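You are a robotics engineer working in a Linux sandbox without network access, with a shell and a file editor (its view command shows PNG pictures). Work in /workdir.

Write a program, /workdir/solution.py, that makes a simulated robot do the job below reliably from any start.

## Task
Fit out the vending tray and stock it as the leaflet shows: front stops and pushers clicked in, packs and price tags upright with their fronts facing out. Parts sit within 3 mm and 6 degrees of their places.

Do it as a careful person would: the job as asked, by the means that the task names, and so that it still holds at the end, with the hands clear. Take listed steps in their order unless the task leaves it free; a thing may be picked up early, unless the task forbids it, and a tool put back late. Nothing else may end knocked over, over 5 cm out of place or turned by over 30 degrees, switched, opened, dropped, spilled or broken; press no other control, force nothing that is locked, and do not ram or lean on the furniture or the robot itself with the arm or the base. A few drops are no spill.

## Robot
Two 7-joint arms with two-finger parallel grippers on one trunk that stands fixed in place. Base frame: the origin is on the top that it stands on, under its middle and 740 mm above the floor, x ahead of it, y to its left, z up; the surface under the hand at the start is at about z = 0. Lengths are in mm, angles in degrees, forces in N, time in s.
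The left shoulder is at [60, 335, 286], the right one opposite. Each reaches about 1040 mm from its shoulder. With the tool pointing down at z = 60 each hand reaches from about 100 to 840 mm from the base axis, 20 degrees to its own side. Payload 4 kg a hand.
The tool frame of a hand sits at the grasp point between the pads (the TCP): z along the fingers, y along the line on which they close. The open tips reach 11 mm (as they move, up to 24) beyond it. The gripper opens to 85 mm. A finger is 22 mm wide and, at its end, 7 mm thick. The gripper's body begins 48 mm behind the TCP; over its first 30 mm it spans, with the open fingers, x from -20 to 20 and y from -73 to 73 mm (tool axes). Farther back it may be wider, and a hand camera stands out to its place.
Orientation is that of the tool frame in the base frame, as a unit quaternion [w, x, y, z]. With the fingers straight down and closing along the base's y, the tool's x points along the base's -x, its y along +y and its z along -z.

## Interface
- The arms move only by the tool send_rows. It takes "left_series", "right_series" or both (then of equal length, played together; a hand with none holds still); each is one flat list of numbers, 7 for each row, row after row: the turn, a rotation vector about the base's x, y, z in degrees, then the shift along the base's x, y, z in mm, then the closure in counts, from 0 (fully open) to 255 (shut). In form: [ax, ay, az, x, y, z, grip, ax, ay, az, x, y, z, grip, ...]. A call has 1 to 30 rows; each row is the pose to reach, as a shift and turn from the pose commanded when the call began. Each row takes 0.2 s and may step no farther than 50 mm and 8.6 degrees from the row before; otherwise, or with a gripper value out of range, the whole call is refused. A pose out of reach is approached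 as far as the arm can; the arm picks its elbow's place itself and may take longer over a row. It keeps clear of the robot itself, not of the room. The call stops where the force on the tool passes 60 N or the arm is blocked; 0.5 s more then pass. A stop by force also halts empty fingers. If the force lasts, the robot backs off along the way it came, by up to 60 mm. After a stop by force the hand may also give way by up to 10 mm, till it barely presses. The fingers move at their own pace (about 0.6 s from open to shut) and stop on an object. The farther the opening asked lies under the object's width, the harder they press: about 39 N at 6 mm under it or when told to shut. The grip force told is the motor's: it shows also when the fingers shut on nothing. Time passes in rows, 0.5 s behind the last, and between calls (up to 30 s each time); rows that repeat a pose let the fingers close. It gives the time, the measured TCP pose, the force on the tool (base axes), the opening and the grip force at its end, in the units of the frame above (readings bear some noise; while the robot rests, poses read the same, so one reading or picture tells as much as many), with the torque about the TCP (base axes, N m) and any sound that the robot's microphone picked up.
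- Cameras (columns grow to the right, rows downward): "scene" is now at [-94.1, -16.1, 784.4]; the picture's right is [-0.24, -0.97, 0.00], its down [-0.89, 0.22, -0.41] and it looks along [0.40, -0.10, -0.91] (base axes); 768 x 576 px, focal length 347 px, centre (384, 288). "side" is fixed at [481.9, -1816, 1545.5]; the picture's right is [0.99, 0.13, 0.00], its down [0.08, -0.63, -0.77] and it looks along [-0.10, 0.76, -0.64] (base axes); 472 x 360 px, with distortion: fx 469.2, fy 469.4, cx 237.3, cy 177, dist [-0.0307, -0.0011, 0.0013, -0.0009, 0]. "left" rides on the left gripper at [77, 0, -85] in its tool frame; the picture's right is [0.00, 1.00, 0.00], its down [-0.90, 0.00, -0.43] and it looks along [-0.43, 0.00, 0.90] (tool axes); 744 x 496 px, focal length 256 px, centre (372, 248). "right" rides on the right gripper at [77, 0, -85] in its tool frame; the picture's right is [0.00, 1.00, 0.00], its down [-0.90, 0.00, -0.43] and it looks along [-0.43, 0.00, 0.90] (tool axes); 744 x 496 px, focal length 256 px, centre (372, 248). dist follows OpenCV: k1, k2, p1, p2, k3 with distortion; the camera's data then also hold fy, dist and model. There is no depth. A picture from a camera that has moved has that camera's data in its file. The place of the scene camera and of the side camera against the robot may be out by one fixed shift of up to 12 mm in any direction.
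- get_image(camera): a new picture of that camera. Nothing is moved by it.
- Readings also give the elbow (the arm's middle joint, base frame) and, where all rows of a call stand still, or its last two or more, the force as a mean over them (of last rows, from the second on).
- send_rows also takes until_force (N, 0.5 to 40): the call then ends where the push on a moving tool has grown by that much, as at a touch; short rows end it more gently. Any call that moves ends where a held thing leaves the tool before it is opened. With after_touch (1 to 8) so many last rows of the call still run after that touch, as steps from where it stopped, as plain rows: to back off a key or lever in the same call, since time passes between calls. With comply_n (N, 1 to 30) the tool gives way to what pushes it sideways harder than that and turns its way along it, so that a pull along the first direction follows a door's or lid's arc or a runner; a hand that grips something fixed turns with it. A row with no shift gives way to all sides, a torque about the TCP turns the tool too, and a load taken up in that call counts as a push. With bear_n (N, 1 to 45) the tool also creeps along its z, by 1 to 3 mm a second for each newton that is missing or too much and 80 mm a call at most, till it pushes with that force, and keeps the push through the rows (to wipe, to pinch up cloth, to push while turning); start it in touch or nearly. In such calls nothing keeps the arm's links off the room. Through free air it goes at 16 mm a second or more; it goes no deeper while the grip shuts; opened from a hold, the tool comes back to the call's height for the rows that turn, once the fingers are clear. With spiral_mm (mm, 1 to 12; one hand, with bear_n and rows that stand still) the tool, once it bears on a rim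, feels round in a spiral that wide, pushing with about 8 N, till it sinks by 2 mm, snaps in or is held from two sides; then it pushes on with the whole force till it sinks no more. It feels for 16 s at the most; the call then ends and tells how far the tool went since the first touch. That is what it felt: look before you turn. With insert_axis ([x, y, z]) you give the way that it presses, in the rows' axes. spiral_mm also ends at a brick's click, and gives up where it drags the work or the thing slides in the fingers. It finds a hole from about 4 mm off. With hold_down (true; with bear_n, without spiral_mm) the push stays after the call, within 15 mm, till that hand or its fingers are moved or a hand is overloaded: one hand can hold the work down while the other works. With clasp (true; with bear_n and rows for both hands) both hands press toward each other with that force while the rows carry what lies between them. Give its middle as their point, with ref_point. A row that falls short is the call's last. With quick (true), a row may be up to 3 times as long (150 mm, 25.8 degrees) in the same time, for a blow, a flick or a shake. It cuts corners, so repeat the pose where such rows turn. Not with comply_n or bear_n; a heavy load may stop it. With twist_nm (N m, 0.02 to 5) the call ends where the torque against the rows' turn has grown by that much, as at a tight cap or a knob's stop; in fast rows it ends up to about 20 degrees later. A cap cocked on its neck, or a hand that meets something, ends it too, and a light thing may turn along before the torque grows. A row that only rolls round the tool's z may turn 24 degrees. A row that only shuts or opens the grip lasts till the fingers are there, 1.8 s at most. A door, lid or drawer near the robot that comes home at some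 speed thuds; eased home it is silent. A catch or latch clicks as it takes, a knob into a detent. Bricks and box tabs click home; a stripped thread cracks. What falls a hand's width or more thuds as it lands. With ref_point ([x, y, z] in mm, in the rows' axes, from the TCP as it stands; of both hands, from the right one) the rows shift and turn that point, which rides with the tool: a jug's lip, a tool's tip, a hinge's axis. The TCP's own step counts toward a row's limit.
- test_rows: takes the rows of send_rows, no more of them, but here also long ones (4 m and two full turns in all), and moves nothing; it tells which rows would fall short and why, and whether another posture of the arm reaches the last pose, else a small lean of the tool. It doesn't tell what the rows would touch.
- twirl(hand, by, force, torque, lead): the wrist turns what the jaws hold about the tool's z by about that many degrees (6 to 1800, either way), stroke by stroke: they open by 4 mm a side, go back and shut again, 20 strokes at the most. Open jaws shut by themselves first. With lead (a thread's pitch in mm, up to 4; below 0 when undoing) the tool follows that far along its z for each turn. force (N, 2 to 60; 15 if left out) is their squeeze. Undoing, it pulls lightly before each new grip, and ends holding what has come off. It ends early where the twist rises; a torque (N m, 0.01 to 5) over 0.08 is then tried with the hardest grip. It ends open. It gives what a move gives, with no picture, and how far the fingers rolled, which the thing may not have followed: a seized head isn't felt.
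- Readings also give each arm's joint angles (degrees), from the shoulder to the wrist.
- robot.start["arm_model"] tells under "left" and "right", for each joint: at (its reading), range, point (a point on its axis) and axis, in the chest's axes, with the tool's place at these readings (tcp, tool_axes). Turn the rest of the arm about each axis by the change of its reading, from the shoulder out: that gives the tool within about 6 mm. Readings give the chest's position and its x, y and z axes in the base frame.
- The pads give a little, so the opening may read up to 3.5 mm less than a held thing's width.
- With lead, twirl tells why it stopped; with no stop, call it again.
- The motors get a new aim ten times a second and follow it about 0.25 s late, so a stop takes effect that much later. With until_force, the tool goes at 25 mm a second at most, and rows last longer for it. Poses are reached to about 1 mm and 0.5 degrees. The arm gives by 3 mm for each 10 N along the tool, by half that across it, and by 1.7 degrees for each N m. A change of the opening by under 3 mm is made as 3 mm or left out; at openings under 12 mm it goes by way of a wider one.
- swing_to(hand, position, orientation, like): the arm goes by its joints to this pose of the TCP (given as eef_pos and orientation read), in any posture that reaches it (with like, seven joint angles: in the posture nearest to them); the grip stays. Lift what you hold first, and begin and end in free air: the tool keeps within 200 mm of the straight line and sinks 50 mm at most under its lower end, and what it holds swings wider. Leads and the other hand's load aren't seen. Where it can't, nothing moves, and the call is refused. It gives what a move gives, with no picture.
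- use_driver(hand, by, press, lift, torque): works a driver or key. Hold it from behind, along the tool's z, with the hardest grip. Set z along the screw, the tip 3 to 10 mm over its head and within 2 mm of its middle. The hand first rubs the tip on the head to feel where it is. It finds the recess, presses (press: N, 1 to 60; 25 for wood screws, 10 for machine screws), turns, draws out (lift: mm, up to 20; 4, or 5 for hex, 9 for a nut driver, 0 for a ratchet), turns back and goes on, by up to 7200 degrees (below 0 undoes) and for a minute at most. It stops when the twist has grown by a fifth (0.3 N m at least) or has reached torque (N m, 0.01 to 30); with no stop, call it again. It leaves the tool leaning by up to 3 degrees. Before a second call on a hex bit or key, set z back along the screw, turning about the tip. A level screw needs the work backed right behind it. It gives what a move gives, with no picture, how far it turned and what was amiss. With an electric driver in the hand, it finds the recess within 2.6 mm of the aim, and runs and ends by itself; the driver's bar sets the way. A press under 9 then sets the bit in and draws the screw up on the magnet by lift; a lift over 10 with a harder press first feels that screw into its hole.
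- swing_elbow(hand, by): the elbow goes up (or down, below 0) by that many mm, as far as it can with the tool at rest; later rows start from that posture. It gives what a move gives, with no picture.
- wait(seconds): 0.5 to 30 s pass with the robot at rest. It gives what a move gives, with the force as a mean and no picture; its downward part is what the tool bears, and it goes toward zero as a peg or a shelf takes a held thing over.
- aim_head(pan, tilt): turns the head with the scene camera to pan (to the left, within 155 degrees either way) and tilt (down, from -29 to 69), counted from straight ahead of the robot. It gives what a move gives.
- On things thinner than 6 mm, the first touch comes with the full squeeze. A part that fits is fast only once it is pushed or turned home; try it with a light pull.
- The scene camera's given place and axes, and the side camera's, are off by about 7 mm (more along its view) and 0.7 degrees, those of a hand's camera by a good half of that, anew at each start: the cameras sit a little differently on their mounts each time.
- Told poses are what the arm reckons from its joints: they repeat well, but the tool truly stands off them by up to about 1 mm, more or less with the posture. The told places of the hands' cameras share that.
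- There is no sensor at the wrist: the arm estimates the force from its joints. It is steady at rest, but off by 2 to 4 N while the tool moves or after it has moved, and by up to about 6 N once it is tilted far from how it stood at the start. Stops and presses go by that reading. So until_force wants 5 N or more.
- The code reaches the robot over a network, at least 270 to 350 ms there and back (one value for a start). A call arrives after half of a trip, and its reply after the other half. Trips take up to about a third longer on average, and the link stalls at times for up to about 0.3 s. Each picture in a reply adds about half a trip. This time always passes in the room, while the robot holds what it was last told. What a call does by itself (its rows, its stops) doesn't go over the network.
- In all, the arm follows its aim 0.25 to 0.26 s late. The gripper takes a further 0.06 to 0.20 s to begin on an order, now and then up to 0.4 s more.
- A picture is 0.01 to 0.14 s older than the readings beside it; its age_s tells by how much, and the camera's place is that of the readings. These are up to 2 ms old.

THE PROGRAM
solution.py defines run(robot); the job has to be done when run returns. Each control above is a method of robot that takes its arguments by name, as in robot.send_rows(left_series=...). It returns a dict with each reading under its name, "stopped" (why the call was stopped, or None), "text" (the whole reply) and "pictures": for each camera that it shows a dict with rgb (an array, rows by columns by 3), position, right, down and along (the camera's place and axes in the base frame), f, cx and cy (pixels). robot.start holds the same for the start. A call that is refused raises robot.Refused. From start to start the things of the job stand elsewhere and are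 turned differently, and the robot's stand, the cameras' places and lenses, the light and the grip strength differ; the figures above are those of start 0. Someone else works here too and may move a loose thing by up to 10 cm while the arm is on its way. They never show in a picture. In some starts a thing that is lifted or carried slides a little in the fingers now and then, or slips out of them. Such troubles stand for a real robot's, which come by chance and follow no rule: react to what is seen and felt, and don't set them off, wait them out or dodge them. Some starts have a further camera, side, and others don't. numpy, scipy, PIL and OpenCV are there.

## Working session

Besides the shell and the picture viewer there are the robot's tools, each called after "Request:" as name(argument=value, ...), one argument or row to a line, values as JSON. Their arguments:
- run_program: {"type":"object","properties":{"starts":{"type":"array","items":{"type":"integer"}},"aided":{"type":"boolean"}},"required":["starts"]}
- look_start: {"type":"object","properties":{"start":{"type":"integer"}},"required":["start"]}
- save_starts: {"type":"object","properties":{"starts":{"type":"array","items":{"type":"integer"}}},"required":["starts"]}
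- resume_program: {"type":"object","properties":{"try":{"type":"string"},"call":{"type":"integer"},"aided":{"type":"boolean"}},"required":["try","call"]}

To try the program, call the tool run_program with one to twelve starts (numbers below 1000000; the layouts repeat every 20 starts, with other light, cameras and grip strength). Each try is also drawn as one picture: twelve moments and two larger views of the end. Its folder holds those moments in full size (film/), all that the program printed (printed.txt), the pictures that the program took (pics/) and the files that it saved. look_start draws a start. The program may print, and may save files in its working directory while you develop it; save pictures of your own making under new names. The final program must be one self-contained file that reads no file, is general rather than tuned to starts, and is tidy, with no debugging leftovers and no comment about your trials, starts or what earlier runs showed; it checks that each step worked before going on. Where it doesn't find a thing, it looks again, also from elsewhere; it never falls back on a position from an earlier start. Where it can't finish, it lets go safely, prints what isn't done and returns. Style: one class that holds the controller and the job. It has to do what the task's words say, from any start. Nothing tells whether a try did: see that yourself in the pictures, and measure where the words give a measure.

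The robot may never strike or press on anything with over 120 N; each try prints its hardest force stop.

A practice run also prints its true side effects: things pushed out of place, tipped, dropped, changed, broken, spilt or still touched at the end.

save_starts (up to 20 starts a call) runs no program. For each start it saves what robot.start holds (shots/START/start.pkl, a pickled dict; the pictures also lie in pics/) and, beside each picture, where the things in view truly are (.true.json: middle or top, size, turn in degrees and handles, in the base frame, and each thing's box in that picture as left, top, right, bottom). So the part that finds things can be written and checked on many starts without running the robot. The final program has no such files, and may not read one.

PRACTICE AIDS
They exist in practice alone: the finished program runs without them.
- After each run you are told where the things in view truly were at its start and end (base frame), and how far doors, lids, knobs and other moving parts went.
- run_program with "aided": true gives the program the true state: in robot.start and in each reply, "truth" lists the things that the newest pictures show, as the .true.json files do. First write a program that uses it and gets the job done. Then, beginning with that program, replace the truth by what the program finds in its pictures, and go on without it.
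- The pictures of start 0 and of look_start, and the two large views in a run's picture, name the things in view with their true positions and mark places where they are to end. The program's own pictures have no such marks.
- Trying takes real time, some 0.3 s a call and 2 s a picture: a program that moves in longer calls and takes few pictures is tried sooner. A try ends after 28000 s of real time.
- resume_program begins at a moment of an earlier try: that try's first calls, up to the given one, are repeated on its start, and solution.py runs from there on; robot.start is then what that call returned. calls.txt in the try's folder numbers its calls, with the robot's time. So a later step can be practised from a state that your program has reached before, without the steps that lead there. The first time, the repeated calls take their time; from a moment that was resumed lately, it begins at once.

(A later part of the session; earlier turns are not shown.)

```bash
cd /workdir && cat src/c_*.py src/d_*.py
```

```text
# ---------------------------------------------------------------- pictures

HUES = {"orange": (19, 8, 0.40, 2), "red": (358, 9, 0.36, 2), "purple": (267, 20, 0.28, 2),
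        "teal": (187, 11, 0.38, 2), "blue": (200, 25, 0.10, 0.47)}  # hue, width, saturation span


def ramp(value, low, high):
    return np.clip((value - low) / (high - low), 0, 1)


def camera_pose(picture):
    pose = shift(*picture["position"])
    axes = np.array([picture["right"], picture["down"], picture["along"]], float).T
    pose[:3, :3] = Rotation.from_matrix(axes).as_matrix()
    return pose


def make_view(picture):
    """A picture with its colour cast taken out, and its camera."""
    rgb = cv2.GaussianBlur(np.asarray(picture["rgb"], np.float32), (0, 0), 0.7) + 2
    light = rgb.mean(2)
    usable = (light > 0.6 * np.percentile(light, 70)) & (rgb.max(2) < 252)
    tints = (rgb / light[..., None])[usable][::7]
    cast = np.median(tints, 0)
    cast = np.median(tints[np.abs(tints - cast).max(1) < 0.06], 0)
    gain = 1 / (cast * np.median(light[usable]))
    rgb = (rgb * gain).astype(np.float32)
    told = camera_pose(picture)
    return Record(rgb=rgb, light=rgb.mean(2), ceiling=257 * gain.mean(), told=told, camera=told, focal=float(picture["f"]),
                  centre=np.array([picture["cx"], picture["cy"]]) - 0.5, maps={},
                  blind=np.zeros(light.shape, bool), screens=np.zeros((0, 4, 4)))


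def project(view, points):
    local = (np.asarray(points, float) - view.camera[:3, 3]) @ view.camera[:3, :3]
    return local[..., :2] / np.maximum(local[..., 2:], 1.0) * view.focal + view.centre


def back_project(view, pixels, height):
    """Where the rays of these pixels meet the level plane at this height."""
    pixels = np.asarray(pixels, float)
    rays = np.concatenate([(pixels - view.centre) / view.focal, np.ones(pixels.shape[:-1] + (1,))], -1)
    rays = rays @ view.camera[:3, :3].T
    return view.camera[:3, 3] + rays * (height - view.camera[2, 3]) / np.minimum(rays[..., 2:], -1e-3)


def in_frame(view, pixels, margin=4):
    return np.all((pixels > margin) & (pixels < np.array(view.light.shape[::-1]) - 1 - margin), -1)


def read(image, pixels):
    """Values of an image at a table of (column, row) places."""
    if not pixels.size:
        return np.zeros(pixels.shape[:2] + image.shape[2:])
    return cv2.remap(image, pixels.astype(np.float32), None, cv2.INTER_LINEAR, borderMode=cv2.BORDER_REPLICATE)


def fill(image, outline, value=1):
    points = np.round(np.clip(outline, -2e4, 2e4) * 8).astype(np.int32)
    cv2.fillConvexPoly(image, cv2.convexHull(points), value, shift=3)


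def box_mask(view, boxes):
    """The pixels that these boxes cover."""
    mask = np.zeros(view.light.shape, np.uint8)
    for points in corners(boxes):
        depth = (points - view.camera[:3, 3]) @ view.camera[:3, 2] - 15
        front, behind = depth > 0, depth <= 0
        if front.any():
            share = (depth[front, None] / (depth[front, None] - depth[behind]))[..., None]
            cuts = points[front, None] + share * (points[behind] - points[front, None])
            fill(mask, project(view, np.vstack([points[front], cuts.reshape(-1, 3)])))
    return mask > 0


def level_grid(centre, half, step, height):
    """Points of a level square; rows run along x and columns along y."""
    line = np.arange(-int(half / step), int(half / step) + 1) * step
    x, y = np.meshgrid(centre[0] + line, centre[1] + line, indexing="ij")
    return np.stack([x, y, np.full_like(x, height)], -1)


def rectify(view, image, grid):
    pixels = project(view, grid).astype(np.float32)
    return cv2.remap(image, pixels[..., 0], pixels[..., 1], cv2.INTER_LINEAR)


def strongest_edge(strength, offsets, width):
    """Place and strength of the best edge in each profile, the near ones preferred."""
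    peak = np.zeros_like(strength, bool)
    peak[:, 1:-1] = (strength[:, 1:-1] >= strength[:, :-2]) & (strength[:, 1:-1] > strength[:, 2:])
    worth = np.sqrt(np.maximum(strength, 0)) * peak * np.exp(-0.5 * (offsets / width) ** 2)
    k = np.clip(worth.argmax(1), 1, len(offsets) - 2)
    rows = np.arange(len(k))
    a, b, c = strength[rows, k - 1], strength[rows, k], strength[rows, k + 1]
    fine = np.clip(0.5 * (a - c) / np.minimum(a - 2 * b + c, -1e-9), -0.5, 0.5)
    return offsets[k] + fine * (offsets[1] - offsets[0]), b * peak[rows, k]


def image_normals(view, points, tangents):
    pixels = project(view, points)
    along = unit(project(view, points + 0.5 * tangents) - pixels)
    return pixels, np.stack([-along[:, 1], along[:, 0]], -1), along


def profiles(image, pixels, normals, along, reach):
    """Image values across each edge point, smoothed along the edge."""
    offsets = np.arange(-reach - 1.0, reach + 1.01, 0.5)
    places = pixels[:, None] + offsets[:, None] * normals[:, None]
    return offsets, sum(read(image, places + k * along[:, None]) for k in (-1.2, 0, 1.2)) / 3


def unseen(view, points, pixels, normals, boxes, margin=2.0):
    """Which edge points lie out of the picture, or behind or just beside one of the boxes."""
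    origin = view.camera[:3, 3]
    depth = np.linalg.norm(points - origin, axis=1)
    beside = normals @ view.camera[:3, :2].T * (margin * depth / view.focal)[:, None]
    hidden = ~in_frame(view, pixels)
    for side in (-1, 1):
        hidden |= box_hits(origin, unit(points + side * beside - origin), boxes) < depth - 2.5
    return hidden


# ---------------------------------------------------------------- finding the tray

def borders(x, y, z, counts):
    """Points round a dark level rectangle, each with the direction from dark to bright."""
    along_x, along_y = (np.linspace(*span, count + 2)[1:-1] for span, count in zip((x, y), counts))
    return ([(u, y[k], z, 0, 2 * k - 1, 0) for k in (0, 1) for u in along_x]
            + [(x[k], v, z, 2 * k - 1, 0, 0) for k in (0, 1) for v in along_y])


STRIPES = np.array([row for y in LANES.values() for row in borders((-58, 58), (y - 3, y + 3), PLATE, (20, 4))])
FRAME = np.array(borders((-112.5, 83.5), (-154, 154), 3, (20, 30)))


def match_tray(view, centre, reach, yaws, step):
    """Best match of the tray's pattern of dark and bright round a place: (score, pose)."""
    grid = level_grid(centre, reach + 190, step, PLATE)
    light = rectify(view, np.minimum(view.light, 1.3) * ~view.blind, grid)
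    seen = rectify(view, (~view.blind).astype(np.float32), grid)
    light += (1 - seen) * 0.8
    cells, best = level_grid((0, 0), 190, step, 0), (-1.0, None)
    for yaw in yaws:
        x, y = np.moveaxis(apply(turn("z", -yaw), cells), -1, 0)[:2]
        frame = (np.abs(x + 14) < 98) & (np.abs(y) < 154)
        plate = (np.abs(x + 8) < 72) & (np.abs(y) < 138)
        stripes = (np.abs(x) < 58) & (np.abs(np.abs(np.abs(y) - 35) - 35) < 3)
        pattern = (1.0 - (frame & ~plate) - 2.0 * stripes).astype(np.float32)
        score = cv2.matchTemplate(light, pattern, cv2.TM_CCOEFF_NORMED)
        _, top, _, (column, row) = cv2.minMaxLoc(score)
        if top > best[0]:
            place = grid[row + len(cells) // 2, column + len(cells) // 2]
            best = top, shift(*place[:2]) @ turn("z", yaw)
    return best


def line_edges(view, lines, pose, reach, boxes):
    """Where this view shows these border points: the points, their pixels and image normals."""
    points, outward = apply(pose, lines[:, :3]), lines[:, 3:] @ pose[:3, :3].T
    pixels, normals, along = image_normals(view, points, np.cross(outward, Z))
    normals *= np.sign(np.sum((project(view, points + outward) - pixels) * normals, 1))[:, None]
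    offsets, values = profiles(view.light, pixels, normals, along, reach)
    offset, strength = strongest_edge(np.gradient(values, axis=1), offsets, reach)
    good = (strength > 0.03) & ~unseen(view, points, pixels, normals, np.concatenate([view.screens, boxes]), 4.0)
    return lines[good, :3], (pixels + offset[:, None] * normals)[good], normals[good]


def misfit(view, pose, edges):
    points, pixels, normals = edges[:3]
    return np.sum((project(view, apply(pose, points)) - pixels) * normals, 1)


def fit_lines(view, lines, pose, spread, boxes=NO_BOXES, reaches=(4, 2)):
    """A pose by the borders in one view, the borders seen, and how many of them fit."""
    move, edges = np.zeros(6), None
    for reach in reaches:
        edges = line_edges(view, lines, pose @ small_move(move), reach, boxes)
        move = least_squares(lambda m: np.r_[misfit(view, pose @ small_move(m), edges), m / spread],
                             move, loss="soft_l1", f_scale=0.5).x
    pose = pose @ small_move(move)
    return pose, edges, int(np.sum(np.abs(misfit(view, pose, edges)) < 0.7))


def calibrate(sightings, tray):
    """Solves for the tray's place and each camera's true place on its mount."""
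    hands = sorted({view.hand for view, _ in sightings})

    def unpack(x):
        mounts = {hand: small_move(x[3 + 6 * k:9 + 6 * k]) for k, hand in enumerate(hands)}
        return tray @ shift(x[0], x[1]) @ turn("z", x[2]), mounts, x[3 + 6 * len(hands):].reshape(-1, 6)

    def errors(x):
        pose, mounts, slack = unpack(x)
        parts = [(slack / [0.4, 0.4, 0.4, 0.05, 0.05, 0.08]).ravel(),
                 x[3:3 + 6 * len(hands)] / np.tile([8, 8, 8, 1, 1, 1], len(hands))]
        for (view, edges), own in zip(sightings, slack):
            camera = view.told @ mounts[view.hand] @ small_move(own)
            parts.append(misfit(Record(camera=camera, focal=view.focal, centre=view.centre), pose, edges))
        return np.concatenate(parts)

    x = least_squares(errors, np.zeros(3 + 6 * (len(hands) + len(sightings)))).x
    return unpack(least_squares(errors, x, loss="soft_l1").x)[:2]


# ---------------------------------------------------------------- finding the parts

ON_TOP = np.array([20, 20, 0.3, 0.2, 0.2, 20])
LEANING = np.array([20, 20, 3, 8, 2, 20])
SURE, LIKELY = 0.66, 0.52


def colour_map(view, colour):
    """How much each pixel has this colour, from 0 to 1; white means brighter than what lies round."""
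    if colour not in view.maps:
        hue, saturation, _ = np.moveaxis(cv2.cvtColor(view.rgb, cv2.COLOR_RGB2HSV), -1, 0)
        if colour == "white":
            coarse = np.where(view.blind | (saturation > 0.3), 0.9, np.maximum(view.light, 0.9))[::12, ::12]
            span = int(np.clip(5500 / view.camera[2, 3], 9, 33))
            level = cv2.GaussianBlur(percentile_filter(coarse, 60, span).astype(np.float32), (0, 0), 2)
            level = cv2.resize(level, view.light.shape[::-1])
            step = np.clip(0.9 * (view.ceiling - level), 0.04, 0.32 * level)
            value = ramp((view.light - level) / step, 0.3, 1.0) * ramp(saturation, 0.32, 0.22)
        else:
            middle, width, least, most = HUES[colour]
            value = (ramp(np.abs(wrap(hue - middle)), 1.3 * width, 0.8 * width)
                     * ramp(saturation, least - 0.05, least + 0.05) * ramp(saturation, most + 0.05, most - 0.05)
                     * ramp(view.light, 0.08, 0.16))
        view.maps[colour] = value.astype(np.float32)
    return view.maps[colour]


def outlines(part, pose):
    """Convex corner sets that cover the part, and those that show its colour."""
    whole = [apply(pose, piece.points) for piece in part.shape.pieces]
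    if part.colour != "white":
        return whole, whole
    return whole, [apply(pose, face) for piece in part.shape.pieces
                   for face, plane in zip(piece.faces, piece.planes) if plane[:3] @ pose[2, :3] > 0.8]


def painted(size, outlines_2d):
    image = np.zeros(size, np.uint8)
    for outline in outlines_2d:
        fill(image, outline)
    return image


def part_mask(view, part):
    return painted(view.light.shape, [project(view, p) for p in outlines(part, part.pose)[0]])


def part_boxes(parts):
    return np.concatenate([NO_BOXES] + [placed(part.pose, part.shape.boxes) for part in parts])


def part_edges(view, part, pose, reach, boxes):
    """The part's edges that this view should show: points, pixels found, normals, and how clear."""
    local, pieces = part.shape.edges[:, :3], part.shape.pieces
    origin = apply(inverse(pose), view.camera[:3, 3])
    depth = np.linalg.norm(local - origin, axis=1)
    points, tangents = apply(pose, local), part.shape.edges[:, 3:] @ pose[:3, :3].T
    pixels, normals, along = image_normals(view, points, tangents)
    beside = normals @ view.camera[:3, :2].T @ pose[:3, :3] * (0.7 * depth / view.focal)[:, None]
    rays = unit(np.concatenate([local - beside, local + beside, local]) - origin)
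    far, faces = (np.array(np.split(values, 3)) for values in piece_hits(origin, rays, pieces))
    ups = np.where(np.isfinite(far[:2]), faces[:2] @ pose[2, :3], -2.0)
    keep = far[2] > depth - 0.7
    if part.colour == "white":
        keep &= ups.max(0) > 0.6
    keep[keep] = ~unseen(view, points[keep], pixels[keep], normals[keep], np.concatenate([view.screens, boxes]))
    normals = normals * np.where(ups[0] < ups[1], -1, 1)[:, None]
    broadside = np.linalg.norm(np.cross(tangents, unit(points - view.camera[:3, 3])), axis=1)[keep]
    pixels, normals, along, ups = pixels[keep], normals[keep], along[keep], ups[:, keep, None]
    offsets, rgb = profiles(view.rgb, pixels, normals, along, reach + 2)
    slope = np.gradient(np.sqrt(rgb), axis=1)
    light = slope.mean(2)
    if part.colour == "white":
        strength = np.where((ups.max(0) > 0.8) & (ups.min(0) < 0.6), -light, np.abs(light))
    else:
        share = profiles(colour_map(view, part.colour), pixels, normals, along, reach + 2)[1]
        inner, outer = np.roll(share, 3, 1), np.roll(share, -3, 1)
        tint = np.linalg.norm(slope - light[..., None], axis=2)
        crease = np.abs(np.gradient(np.sqrt(np.ptp(rgb, axis=2)), axis=1)) * ramp(np.minimum(inner, outer), 0, 0.5)
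        strength = np.where(ups.min(0) < -1, np.hypot(light, 2 * tint) * ramp(inner - outer, 0, 0.4),
                            crease if part.prints else np.abs(light) * ramp(np.maximum(inner, outer), 0.2, 0.6))
    offset, strength = strongest_edge(strength[:, 4:-4], offsets[4:-4], reach)
    worth = broadside * np.where((ups.min(0)[:, 0] < -1) | (ups.max(0)[:, 0] > 0.8), 1.0, 0.5)
    return local[keep], pixels + offset[:, None] * normals, normals, ramp(strength, 0.005, 0.016), worth


def fit_part(views, part, pose, spread, frame, boxes, reaches):
    """Fits the part's edges; spread says how far each of six moves may go, in the axes of frame.

    Each view may be a little off against the others. Gives the pose, the pose as each view has it,
    and the share of the edges that were met.
    """
    rest = inverse(frame) @ pose
    slack = [0.004 * np.linalg.norm(view.camera[:3, 3] - pose[:3, 3]) * (len(views) > 1) + 1e-3 for view in views]
    stiffness = 4 / np.r_[spread, np.repeat(slack, 2)] ** 2
    move = np.zeros(len(stiffness))

    def poses(m):
        common = frame @ small_move(m) @ rest
        return [shift(*view.camera[:3, :2] @ own) @ common for view, own in zip(views, m[6:].reshape(-1, 2))]

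    def errors(m):
        return np.concatenate([misfit(*entry) for entry in zip(views, poses(m), found)])

    for reach in reaches:
        found = [part_edges(view, part, own, reach, boxes) for view, own in zip(views, poses(move))]
        clear, worth = (np.concatenate([edges[k] for edges in found]) for k in (3, 4))
        error = errors(move)
        slopes = np.stack([errors(move + step) - error for step in 0.01 * np.eye(len(move))], 1) / 0.01
        for _ in range(4):
            weighed = slopes.T * clear * worth / (1 + (error / (0.3 * reach)) ** 2)
            step = np.linalg.solve(weighed @ slopes + np.diag(stiffness), weighed @ error + stiffness * move)
            move, error = move - step, error - slopes @ step
    met = np.sum(worth * clear * np.exp(-0.5 * (error / 0.8) ** 2)) / (worth.sum() + 4)
    return frame @ small_move(move) @ rest, poses(move), met


def heading(pose, shape):
    """Direction of the longest side that does not stand up."""
    axis = pose[:2, np.argmax(shape.size * np.linalg.norm(pose[:2, :3], axis=0))]
    return np.degrees(np.arctan2(axis[1], axis[0]))


def printed(part, points, normals):
    """For surface points of a part: 0 in its own colour, 1 on a printed panel, 0.5 on lettering."""
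    found = np.zeros(len(points))
    across, down = np.abs(2 * points[:, 1] / part.shape.size[1]), 1 - points[:, 2] / part.shape.size[2]
    faces = normals[:, 0] < -0.9, normals[:, 0] > 0.9, np.abs(normals[:, 1]) > 0.9
    for face, panels in zip(faces, part.prints):
        for kind, middle, wide, high in panels:
            u, v = across / wide, np.abs(down - middle) / high
            found[face & ((np.hypot(u, v) if kind == "oval" else np.maximum(u, v)) < 1)] = 1 - 0.5 * (kind == "text")
    return found


def support(view, part, pose, others, boxes):
    """How well the colour fills the part's outline and ends there, for each way round it may be."""
    nothing = Record(scores=np.zeros(len(part.shape.alike)), share=0.0, pixels=0)
    whole, lit = ([project(view, p) for p in sets] for sets in outlines(part, pose))
    low = np.floor(np.vstack(whole).min(0)).astype(int) - 7
    size = np.ceil(np.vstack(whole).max(0)).astype(int) + 8 - low
    if size.max() > 1200 or not lit:
        return nothing
    body, inner = (painted(size[::-1], [p - low for p in sets]) for sets in (whole, lit))
    rim = cv2.dilate(body, np.ones((11, 11), np.uint8)) > cv2.dilate(body, np.ones((3, 3), np.uint8))
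    rows, columns = np.nonzero(rim | (inner > 0))
    some = np.linspace(0, len(rows) - 1, min(len(rows), 2500)).astype(int)
    pixels, within = np.c_[columns, rows][some] + low, inner[rows, columns][some] > 0
    seen = in_frame(view, pixels, 0)
    pixels[~seen] = 0
    origin = view.camera[:3, 3]
    rays = unit(np.c_[(pixels - view.centre) / view.focal, np.ones(len(pixels))] @ view.camera[:3, :3].T)
    start = apply(inverse(pose), origin)
    depth, normals = piece_hits(start, rays @ pose[:3, :3], part.shape.pieces)
    met = np.isfinite(depth)
    depth[~met] = np.linalg.norm(start - part.shape.middle)
    seen &= box_hits(origin, rays, np.concatenate([grown(view.screens, 1), boxes])) > depth - 2
    for other in others:
        if np.linalg.norm(other.pose[:2, 3] - pose[:2, 3]) < 220:
            limit = np.where(within | (other.colour != part.colour), depth, np.inf)
            seen &= ~(piece_hits(apply(inverse(other.pose), origin), rays @ other.pose[:3, :3],
                                 other.shape.pieces)[0] < limit)
    values, own = colour_map(view, part.colour)[pixels[:, 1], pixels[:, 0]], seen & within & met
    if own.sum() < 12:
        return nothing
    spill = values[seen & ~within].sum() / max(1, (seen & ~within).sum())
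    points = start + depth[own, None] * (rays[own] @ pose[:3, :3])
    prints = np.array([printed(part, apply(flip, points), normals[own] @ flip[:3, :3].T) for flip in part.shape.alike])
    scores = np.where(prints == 0.5, 0.75, np.abs(values[own] - prints)).mean(1)
    return Record(scores=scores - spill, share=own.sum() / (within & met).sum(),
                  pixels=own.sum() * len(rows) / len(some))


def resting(part, pose, boxes):
    """The nearest pose in which the part rests level on the table or on a low top."""
    middle = apply(pose, part.shape.middle)
    tops = boxes[:, 2, 3] + boxes[:, 3, 2]
    under = (tops < PLATE + 1) & (box_distance(middle * (1, 1, 0) + Z, boxes) < 0)
    ups = [(rest @ flip)[2, :3] for rest in part.shape.rests for flip in part.shape.alike]
    up = max(ups, key=lambda up: up @ pose[2, :3])
    lean = Rotation.align_vectors([Z], [pose[:3, :3] @ up])[0].as_rotvec(degrees=True)
    level = shift(*middle) @ small_move(np.r_[0, 0, 0, lean]) @ shift(*-middle) @ pose
    return raised(level, tops[under].max(initial=0) - apply(level, part.shape.points)[:, 2].min())


def rate(views, part, pose, spread, others, boxes, reaches, frame=None):
    """The part fitted from this pose on: its pose, merit, and lead over the other ways round."""
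    if frame is None:
        frame = shift(*pose[:2, 3]) @ turn("z", heading(pose, part.shape))
    pose, own, edges = fit_part(views, part, pose, spread, frame,
                                np.concatenate([boxes, part_boxes(others)]), reaches)
    seen = [support(view, part, there, others, boxes) for view, there in zip(views, own)]
    weights = np.array([np.sqrt(one.pixels) * one.share for one in seen]) + 1e-9
    scores, share = np.average([one.scores for one in seen], 0, weights), max(one.share for one in seen)
    scores += [0.02 * ((pose @ flip)[2, 2] - abs(pose[2, 2])) for flip in part.shape.alike]
    return Record(pose=pose @ part.shape.alike[np.argmax(scores)], share=share,
                  merit=(scores.max() + edges) / 2 * ramp(share, -0.1, 0.25),
                  lead=np.diff(np.sort(np.r_[-1, scores]))[-1] * weights.sum(), parts=(scores.max(), edges))


def best_views(views, part, pose, most=3):
    """The nearest of the views that have the place in sight."""
    points = apply(pose, (part.shape.points + part.shape.middle) / 2)

    def in_sight(view):
        lines = points - view.camera[:3, 3]
        free = box_hits(view.camera[:3, 3], unit(lines), view.screens) > np.linalg.norm(lines, axis=1)
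        return np.mean(free & in_frame(view, project(view, points), 0)) > 0.4

    return sorted(filter(in_sight, views), key=lambda view: np.linalg.norm(view.camera[:3, 3] - pose[:3, 3]))[:most]


def judge(views, part, poses, others, boxes):
    """The best fit from any of these poses: level unless the pictures clearly show a lean."""
    views = best_views(views, part, poses[0]) or views[:1]
    best = max((rate(views, part, resting(part, pose, boxes), ON_TOP, others, boxes, (6, 3, 1.5))
                for pose in poses), key=lambda trial: trial.merit)
    if best.merit < 0.3:
        return best
    leaning = rate(views, part, best.pose, LEANING, others, boxes, (5, 4, 2.5, 1.5))
    leaning.merit -= 0.04
    return max(best, leaning, key=lambda trial: trial.merit)


def matches(view, part, image, seed, turns):
    """Resting poses whose outlines match the colour round a place on the table, with their scores."""
    shape, eye, found = part.shape, view.camera[:3, 3], []
    step = 1.5 if shape.size.max() < 60 else 2.0
    for rest in shape.rests:
        height = apply(rest, shape.middle)[2] * (2 if part.colour == "white" else 1)
        scale = (eye[2] - height) / eye[2]
        trials = shift(*eye[:2] + (seed - eye[:2]) * scale) @ turn("z", turns) @ rest
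        shadows = [[[(eye[:2] + (p[:, :2] - eye[:2]) * eye[2] / (eye[2] - p[:, 2:]) - seed)[:, ::-1] / step
                     for p in sets] for sets in outlines(part, pose)] for pose in trials]
        half = min(int(max(np.abs(np.vstack(whole)).max() for whole, _ in shadows)) + 5, 150)
        slack = int((0.2 * shape.size.max() + 8) / step)
        patch = rectify(view, image, level_grid(seed, (half + slack + 0.5) * step, step, 0))
        for pose, sets in zip(trials, shadows):
            body, inner = (painted((2 * half + 1,) * 2, [p + half for p in s]) for s in sets)
            rim = cv2.dilate(body, np.ones((7, 7), np.uint8)) - body
            pattern = (inner / (inner.sum() + 1) - 0.8 * rim / (rim.sum() + 1)).astype(np.float32)
            over_seed = np.pad(cv2.dilate(inner, np.ones((7, 7), np.uint8)), slack)[
                half:half + 2 * slack + 1, half:half + 2 * slack + 1][::-1, ::-1]
            _, score, _, (column, row) = cv2.minMaxLoc(cv2.matchTemplate(patch, pattern, cv2.TM_CCORR) * over_seed)
            found.append((score, shift(*(np.array([row, column]) - slack) * step * scale) @ pose))
    return found


def guesses(view, part, boxes):
    """Places where this view may show a part of this kind: (score, pose), best first."""
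    key = part.shape.name, part.colour
    if key in view.maps:
        return view.maps[key]
    image = colour_map(view, part.colour) * ~(view.blind | box_mask(view, boxes[boxes[:, 2, 3] > 60]))
    if part.prints:
        image = cv2.morphologyEx(image, cv2.MORPH_CLOSE, np.ones((9, 9), np.uint8))
    grid = level_grid(back_project(view, view.centre - (0, 100), 0), min(view.camera[2, 3] + 60, 750), 3.0, 0)
    flat = (rectify(view, image, grid) * on_table(grid)).astype(np.float32)
    long = part.shape.size.max() > 150
    mass = cv2.GaussianBlur(flat, (0, 0), 1.5 if long else 3.0) - cv2.GaussianBlur(flat, (0, 0), 15)
    slope = sum(k * s for k, s in zip((1, 1j), np.gradient(cv2.GaussianBlur(flat, (0, 0), 1.0)))) ** 2
    found = []
    for _ in range(40 if long else 8):
        _, most, _, (column, row) = cv2.minMaxLoc(mass)
        if most < 0.12:
            break
        turns, spent = np.arange(0.0, 180.0 if len(part.shape.alike) > 1 else 360.0, 12), ((12, 12), 0.0)
        if long:
            across = np.angle(slope[max(row - 9, 0):row + 10, max(column - 9, 0):column + 10].sum(), True) / 2
            turns, spent = across + np.array([87.5, 90, 92.5, 270]), ((18, 5), -float(across))
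        cv2.ellipse(mass, (column, row), *spent, 0, 360, 0, -1)
        found += sorted(matches(view, part, image, grid[row, column, :2], turns), key=lambda entry: -entry[0])[:30]
    kept = view.maps[key] = []
    for score, pose in sorted(found, key=lambda entry: -entry[0]):
        if score > 0.25 and not any(
                gap < 12 and angle < 30
                for gap, angle in (difference(part.shape, pose, other) for _, other in kept)):
            kept.append((score, pose))
    return kept


def difference(shape, a, b):
    """Distance and angle between two poses of a shape, whatever its symmetry."""
    cosine = max(np.sum(a[:3, :3] * (b @ flip)[:3, :3]) - 1 for flip in shape.alike) / 2
    return np.linalg.norm(apply(a - b, shape.middle)), np.degrees(np.arccos(np.clip(cosine, -1, 1)))


def sought(views, part, others, boxes, hints=(), tries=8):
    """Searches the views for a part of this kind that the other parts do not account for."""
    taken = np.concatenate([grown(part_boxes(others), 3), grown(boxes[boxes[:, 2, 3] > 60], 5)])
    twins = grown(part_boxes([other for other in others if other.colour == part.colour]), 4)
    left = [(9.0, apply(pose, part.shape.middle), pose) for pose in hints]
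    for view in views:
        for score, pose in guesses(view, part, boxes):
            middle = apply(pose, part.shape.middle)
            sight = middle + (0, 0, (middle[2] - 2) * (part.colour == "white")) - view.camera[:3, 3]
            if np.isinf(box_hits(view.camera[:3, 3], unit(sight[None]), twins)):
                left.append((score - np.linalg.norm(sight) / 2500, middle, pose))
    left = [(middle, pose) for _, middle, pose in sorted(left, key=lambda entry: -entry[0])
            if box_distance(middle, taken).min(initial=1) > 0]
    best, tries = Record(merit=0.0), tries + len(hints)
    while left and tries and best.merit < SURE:
        near = [np.linalg.norm(middle - left[0][0]) < 15 for middle, _ in left]
        poses = []
        for (_, pose), close in zip(left, near):
            if close and len(poses) < 6 and all(difference(part.shape, pose, p)[1] > 15 for p in poses):
                poses.append(pose)
        left, tries = [entry for entry, close in zip(left, near) if not close], tries - 1
        found = judge(views, part, poses, others, boxes)
        if found.merit > best.merit and clearance(placed(found.pose, grown(part.shape.boxes, -1.9)),
                                                  part_boxes(others)) > -1:
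            best = found
    return best


def on_table(points):
    return (np.abs(points[..., 0] - 225) < 425) & (np.abs(points[..., 1]) < 620)


def find_leaflet(view, bench):
    """Best match of the leaflet's three rows of three drawings: (score, pose of its foot)."""
    step, best = 4.0, (-1.0, None)
    u, w = np.meshgrid(np.arange(-300.0, 301.0, step), np.arange(0.0, 298.0, step))
    column, row = np.abs((u + 66.5) % 133 - 66.5), np.abs((w - 6.5) % 87 - 43.5)
    drawn = 0.6 * ((column < 45) & (row < 25) & (w < 265)) + 0.4 * ((column < 52) & (row < 33) & (w < 90) & (u < 66))
    pattern = cv2.GaussianBlur(np.where(np.abs(u) < 210, 1 - drawn, 0.65).astype(np.float32), (0, 0), 1.5)
    u, w = np.meshgrid(np.arange(-500.0, 501.0, step), w[:, 0])
    light = cv2.GaussianBlur(view.light, (0, 0), 1.2)
    for x, yaw in itertools.product(np.arange(130.0, 330.0, 6.0), np.arange(-20.0, 21.0, 2.0)):
        foot = bench @ shift(x) @ turn("z", yaw)
        plane = rectify(view, light, apply(foot @ turn("y", 30), np.stack([0 * u, u, w], -1)))
        _, score, _, (place, _) = cv2.minMaxLoc(cv2.matchTemplate(plane, pattern, cv2.TM_CCOEFF_NORMED))
        if score > best[0]:
            best = score, foot @ shift(y=u[0, place] + 300)
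    return best
```

```bash
cd /workdir && cat src/e_*.py
```

```text
# ---------------------------------------------------------------- grasps and routes

def grasps_of(shape, *pinches):
    """Tool poses in the part's frame. A pinch gives the closing axis, the span that it closes on,
    the areas where the pads may bear, how deep they go, and the step from one grasp to the next."""
    rows = []
    for axis, span, areas, depths, step in pinches:
        closing, (u, v), width = np.eye(3)[axis], np.delete(np.eye(3), axis, 0), span[1] - span[0]
        cloud = np.array([a * u + b * v for us, vs in areas for a in np.arange(us[0] + 0.5, us[1])
                          for b in np.arange(vs[0] + 0.5, vs[1])]) + np.mean(span) * closing
        for angle in np.radians(np.arange(0, 360, 15)):
            approach = np.cos(angle) * u + np.sin(angle) * v
            across = np.cross(closing, approach)
            along, side = cloud @ approach, cloud @ across
            count = int(np.ptp(side) / 2 / step)
            for offset, depth in itertools.product(side.mean() + step * np.arange(-count, count + 1), depths):
                band = np.abs(side - offset) < 11
                tip = along[band].min() - 0.5 + depth
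                met = band & (along < tip)
                for way in (1, -1) if met.sum() >= 48 else ():
                    pose = shift(*np.mean(span) * closing + offset * across + (tip - tip_reach(width)) * approach)
                    pose[:3, :3] = np.c_[way * across, way * closing, approach]
                    rows.append((pose, width, met.sum(), cloud[met].mean(0), depth))
    pose, width, area, contact, depth = map(np.array, zip(*rows))
    free = hand_clearance(pose, width + 1.5, shape.boxes) > 0.3
    return Record(pose=pose[free], width=width[free], area=area[free], contact=contact[free], depth=depth[free])


def hand_clearance(tools, gaps, boxes, enough=10.0):
    """Clearance of the hand at each of these poses and openings."""
    found = np.zeros(len(tools))
    for gap in np.unique(gaps):
        found[gaps == gap] = clearance(placed(tools[gaps == gap], gripper_boxes(gap)), boxes, enough)
    return found


def pack_grasps(shape):
    x, y, z = ((-size / 2, size / 2) for size in shape.size)
    z = (0, shape.size[2])
    return grasps_of(shape, (1, y, [(x, z)], (23, 16), 7), (0, x, [(y, z)], (23,), 9))


DIVIDER.grasps = grasps_of(DIVIDER, (1, (-2, 2), [((-69.5, 69.5), (0, 40))], (18,), 6),
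                           (2, (0, 40), [((-69.5, 69.5), (-2, 2))], (3.6,), 3))
STOP.grasps = grasps_of(STOP, (0, (4, 7), [((-25, 25), (6, 30))], (13,), 4),
                        (1, (-25, 25), [((-7, 7), (0, 6)), ((4, 7), (6, 30))], (9, 11.5, 16), 4))
PUSHER.grasps = grasps_of(PUSHER, (0, (-12.5, -8.5), [((-20, 20), (6, 50))], (15,), 4),
                          (1, (-20, 20), [((-12, 12), (0, 6)), ((-12.5, -8.5), (6, 50))], (14, 22), 5))
TAG.grasps = grasps_of(TAG, (0, (-2, 2), [((-21, 21), (0, 32))], (13,), 4),
                       (1, (-21, 21), [((-2, 2), (0, 32))], (3.6,), 4),
                       (2, (0, 32), [((-2, 2), (-21, 21))], (3.6,), 4))
SMALL_PACK.grasps, LARGE_PACK.grasps = pack_grasps(SMALL_PACK), pack_grasps(LARGE_PACK)


def lean_of(tools):
    return np.degrees(np.arccos(np.clip(-tools[..., 2, 2], -1, 1)))


def reach_cost(hand, tools):
    """How awkward each tool pose is for this arm; infinite where it is out of reach."""
    joints, elbow, wrist = arm_postures(SHOULDERS[hand], SIDE[hand], tools[..., None, :, :], SWIVELS)
    cost = np.where(elbow[..., 2] > 200, strain(joints, SWIVELS), np.inf).min(-1)
    radius = np.linalg.norm((wrist[..., 0, :] - SHOULDERS[hand])[..., :2], axis=-1)
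    from_mast = np.linalg.norm(wrist[..., 0, :2] - (-40, 0), axis=-1)
    usable = (radius > 150) & (from_mast > 150) & (np.abs(joints[..., 0, 6]) < 168)
    return np.where(usable, cost + ramp(from_mast, 230, 150), np.inf)


def tightness(gaps, least, ample):
    """Cost of a clearance: none where it is ample, infinite below the least."""
    return np.where(gaps > least, 2.5 * ramp(gaps, ample, least) ** 2, np.inf)


def grasp_costs(hand, part, pose, boxes, rise, extras):
    """Cost of each of the part's grasps with the part at this pose and the hand coming down on it,
    and the opening to come with."""
    grasps = part.shape.grasps
    tools = pose @ grasps.pose
    cost, opening = np.full(len(tools), np.inf), grasps.width + extras[0]
    which = np.nonzero(lean_of(tools) < 62)[0]
    base = (reach_cost(hand, tools[which]) + reach_cost(hand, raised(tools[which], rise))) / 2
    low = boxes[:, 2, 3] + boxes[:, 3, 2] < PLATE + 1
    fine = np.isfinite(base)
    fine[fine] = hand_clearance(tools[which[fine]], grasps.width[which[fine]], boxes[low]) > 0.1
    which, base = which[fine], base[fine] + (lean_of(tools[which[fine]]) / 45) ** 2
    things = np.concatenate([boxes[~low], placed(pose, part.shape.boxes)])
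    ledges = boxes[low & (boxes[:, 2, 3] > 0)]
    for k, extra in enumerate(extras):
        gaps = np.minimum(grasps.width[which] + extra, 85)
        room = np.min([hand_clearance(raised(tools[which], height), gaps, things[:-len(part.shape.boxes)])
                       for height in (0, 18, 36, rise)], 0)
        trial = base + 0.4 * k + tightness(room, 0.8, 6)
        trial += tightness(hand_clearance(tools[which], gaps, ledges), 0.1, 3)
        trial[hand_clearance(tools[which], gaps, things[-len(part.shape.boxes):]) < 1] = np.inf
        better = trial < cost[which]
        cost[which[better]], opening[which[better]] = trial[better], gaps[better]
    return cost, opening


def hold_costs(part):
    """How poorly each grasp holds the part."""
    grasps = part.shape.grasps
    lever = np.linalg.norm(np.cross(grasps.contact - part.shape.middle, grasps.pose[:, :3, 1]), axis=1)
    return 1.5 * ramp(grasps.area, 300, 40) + 0.5 * lever / part.shape.size.max()


def seating_costs(part):
    """How poorly each grasp serves to set the part in its place while the hand camera watches it."""
    grasps = part.shape.grasps
    along = np.argmax(part.shape.size[:2])
    cost = (grasps.contact[:, along] / (0.15 * part.shape.size[along])) ** 2 + (lean_of(grasps.pose) / 25) ** 2
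    if part.shape is DIVIDER:
        cost[np.abs(81.5 - grasps.contact[:, 0] * np.sign(grasps.pose[:, 0, 0]) - 72) > 22] = np.inf
    thin = np.abs(grasps.pose[:, 1 - along, 1]) > 0.9
    return cost + 4.0 * (thin == (part.shape in (SMALL_PACK, LARGE_PACK)))


def hands_apart(first, first_width, seconds, second_widths):
    """Least gap between two hands on one part, as the second comes open and the first leaves open."""
    shut, loose = placed(first, gripper_boxes(first_width)), gripper_boxes(min(first_width + 12, 85))
    leaving = np.concatenate([placed(first @ shift(z=-back), loose) for back in (0, 25, 50)])
    coming = [hand_clearance(seconds @ shift(z=-back), np.minimum(second_widths + 16, 85), shut, 15.0)
              for back in (0, 25, 50)]
    return np.min(coming + [hand_clearance(seconds, second_widths, leaving, 15.0)], 0)


def meeting_place(giver, first, second, spots, boxes):
    """Where to hold a part out so that both hands reach their grasps of it: (cost, its pose)."""
    down = unit(first[:3, 2] + second[:3, 2] + 1e-3 * first[:3, 0])
    across = -SIDE[giver] * unit(first[:3, 2] - second[:3, 2] + 1e-3 * first[:3, 0])
    level = np.eye(4)
    level[:3, :3] = Rotation.align_vectors([-Z, Y], [down, across])[0].as_matrix()
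    level = level @ shift(*-(first[:3, 3] + second[:3, 3]) / 2)
    turns = np.array(list(itertools.product((0, -25, 25, -50, 50), (0, -20, 20), (0, -25, 25))))
    poses = np.concatenate([shift(*spot) @ turn("z", turns[:, 0]) @ turn("x", turns[:, 1])
                            @ turn("y", turns[:, 2]) @ level for spot in spots])
    cost = np.repeat(0.15 * np.arange(len(spots)), len(turns))
    for hand, grasp in ((giver, first), (OTHER[giver], second)):
        for back in (0, 60):
            cost += 0.5 * reach_cost(hand, poses @ grasp @ shift(z=-back))
        cost += (lean_of(poses @ grasp) / 90) ** 2
    for k in np.argsort(cost)[:12]:
        hands = placed(poses[k] @ np.array([first, second]), gripper_boxes(60))
        if np.isfinite(cost[k]) and clearance(hands, boxes).min() > 25:
            return cost[k], poses[k]
    return np.inf, None


def sweep(hand, start, goal, roll, curved):
    """Tool poses from start to goal, with the wrist going round the shoulder or straight,
    and the last joint, now at roll, turning evenly."""
    shoulder, share = SHOULDERS[hand], np.linspace(0, 1, 33)[:, None]
    a, b = (pose[:3, 3] - HAND_LENGTH * pose[:3, 2] - shoulder for pose in (start, goal))
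    wrist = a + share * (b - a)
    if curved:
        flat = np.exp(np.log(a[0] + 1j * a[1]) * (1 - share) + np.log(b[0] + 1j * b[1]) * share)
        wrist[:, :2] = np.c_[flat.real, flat.imag]
    tilt = Rotation.align_vectors([goal[:3, 2]], [start[:3, 2]])[0].as_rotvec()
    poses = np.tile(np.eye(4), (len(share), 1, 1))
    poses[:, :3, :3] = Rotation.from_rotvec(share * tilt).as_matrix() @ start[:3, :3]
    poses[:, :3, 3] = shoulder + wrist + HAND_LENGTH * poses[:, :3, 2]
    rolls = arm_postures(shoulder, SIDE[hand], np.concatenate([poses, [goal]]), SWIVELS[0])[0][:, 6]
    along = np.unwrap(rolls[:-1], period=360)
    along += 360 * np.round((roll - along[0]) / 360)
    return poses @ turn("z", SIDE[hand] * (along[0] + share[:, 0] * (rolls[-1] - along[0]) - along))


def route(hand, start, goal, roll, load, boxes, lowest):
    """The lowest way from start to goal, up, across and down, on which hand and load stay clear."""
    best = np.inf, None
    ends = np.minimum(clearance(placed(np.array([start, goal]), load), boxes) - 1.5, 4)
    sweeps = [sweep(hand, start, goal, roll, curved) for curved in (False, True)]
    for level, poses in itertools.product(np.unique(np.maximum((0, 40, 65, 95, 130, 180, 280), lowest)), sweeps):
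        if level / 100 > best[0]:
            break
        poses = poses.copy()
        poses[:, 2, 3] += np.maximum(level - corners(placed(poses, load))[..., 2].min((1, 2)), 0)
        up, down = ([between(a, b, share) for share in (0, 0.25, 0.5, 0.75)]
                    for a, b in ((start, poses[0]), (goal, poses[-1])))
        if np.any(clearance(placed(np.array([up, down]), load), boxes).min(1) < ends):
            continue
        awkward = reach_cost(hand, poses[2:-2])
        cost = (level / 100 + 2 * tightness(clearance(placed(poses, load), boxes).min(), min(ends.min(), 2), 14)
                + 0.2 * np.minimum(awkward, 5).max() + 0.7 * np.isinf(awkward).sum())
        if cost < best[0]:
            best = cost, [*poses, goal]
    return best[1]


def in_steps(poses, length, angle):
    """A path resampled so that no step is longer or turns more than this."""
    effort = np.cumsum([0] + [max(np.divide(apart(a, b), (length, angle))) + 1e-6
                              for a, b in zip(poses, poses[1:])])
    marks = np.interp(np.linspace(0, effort[-1], int(effort[-1]) + 2)[1:], effort, np.arange(len(poses)))
    return [between(poses[k], poses[k + 1], mark - k)
            for mark, k in zip(marks, np.minimum(marks.astype(int), len(poses) - 2))]
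```

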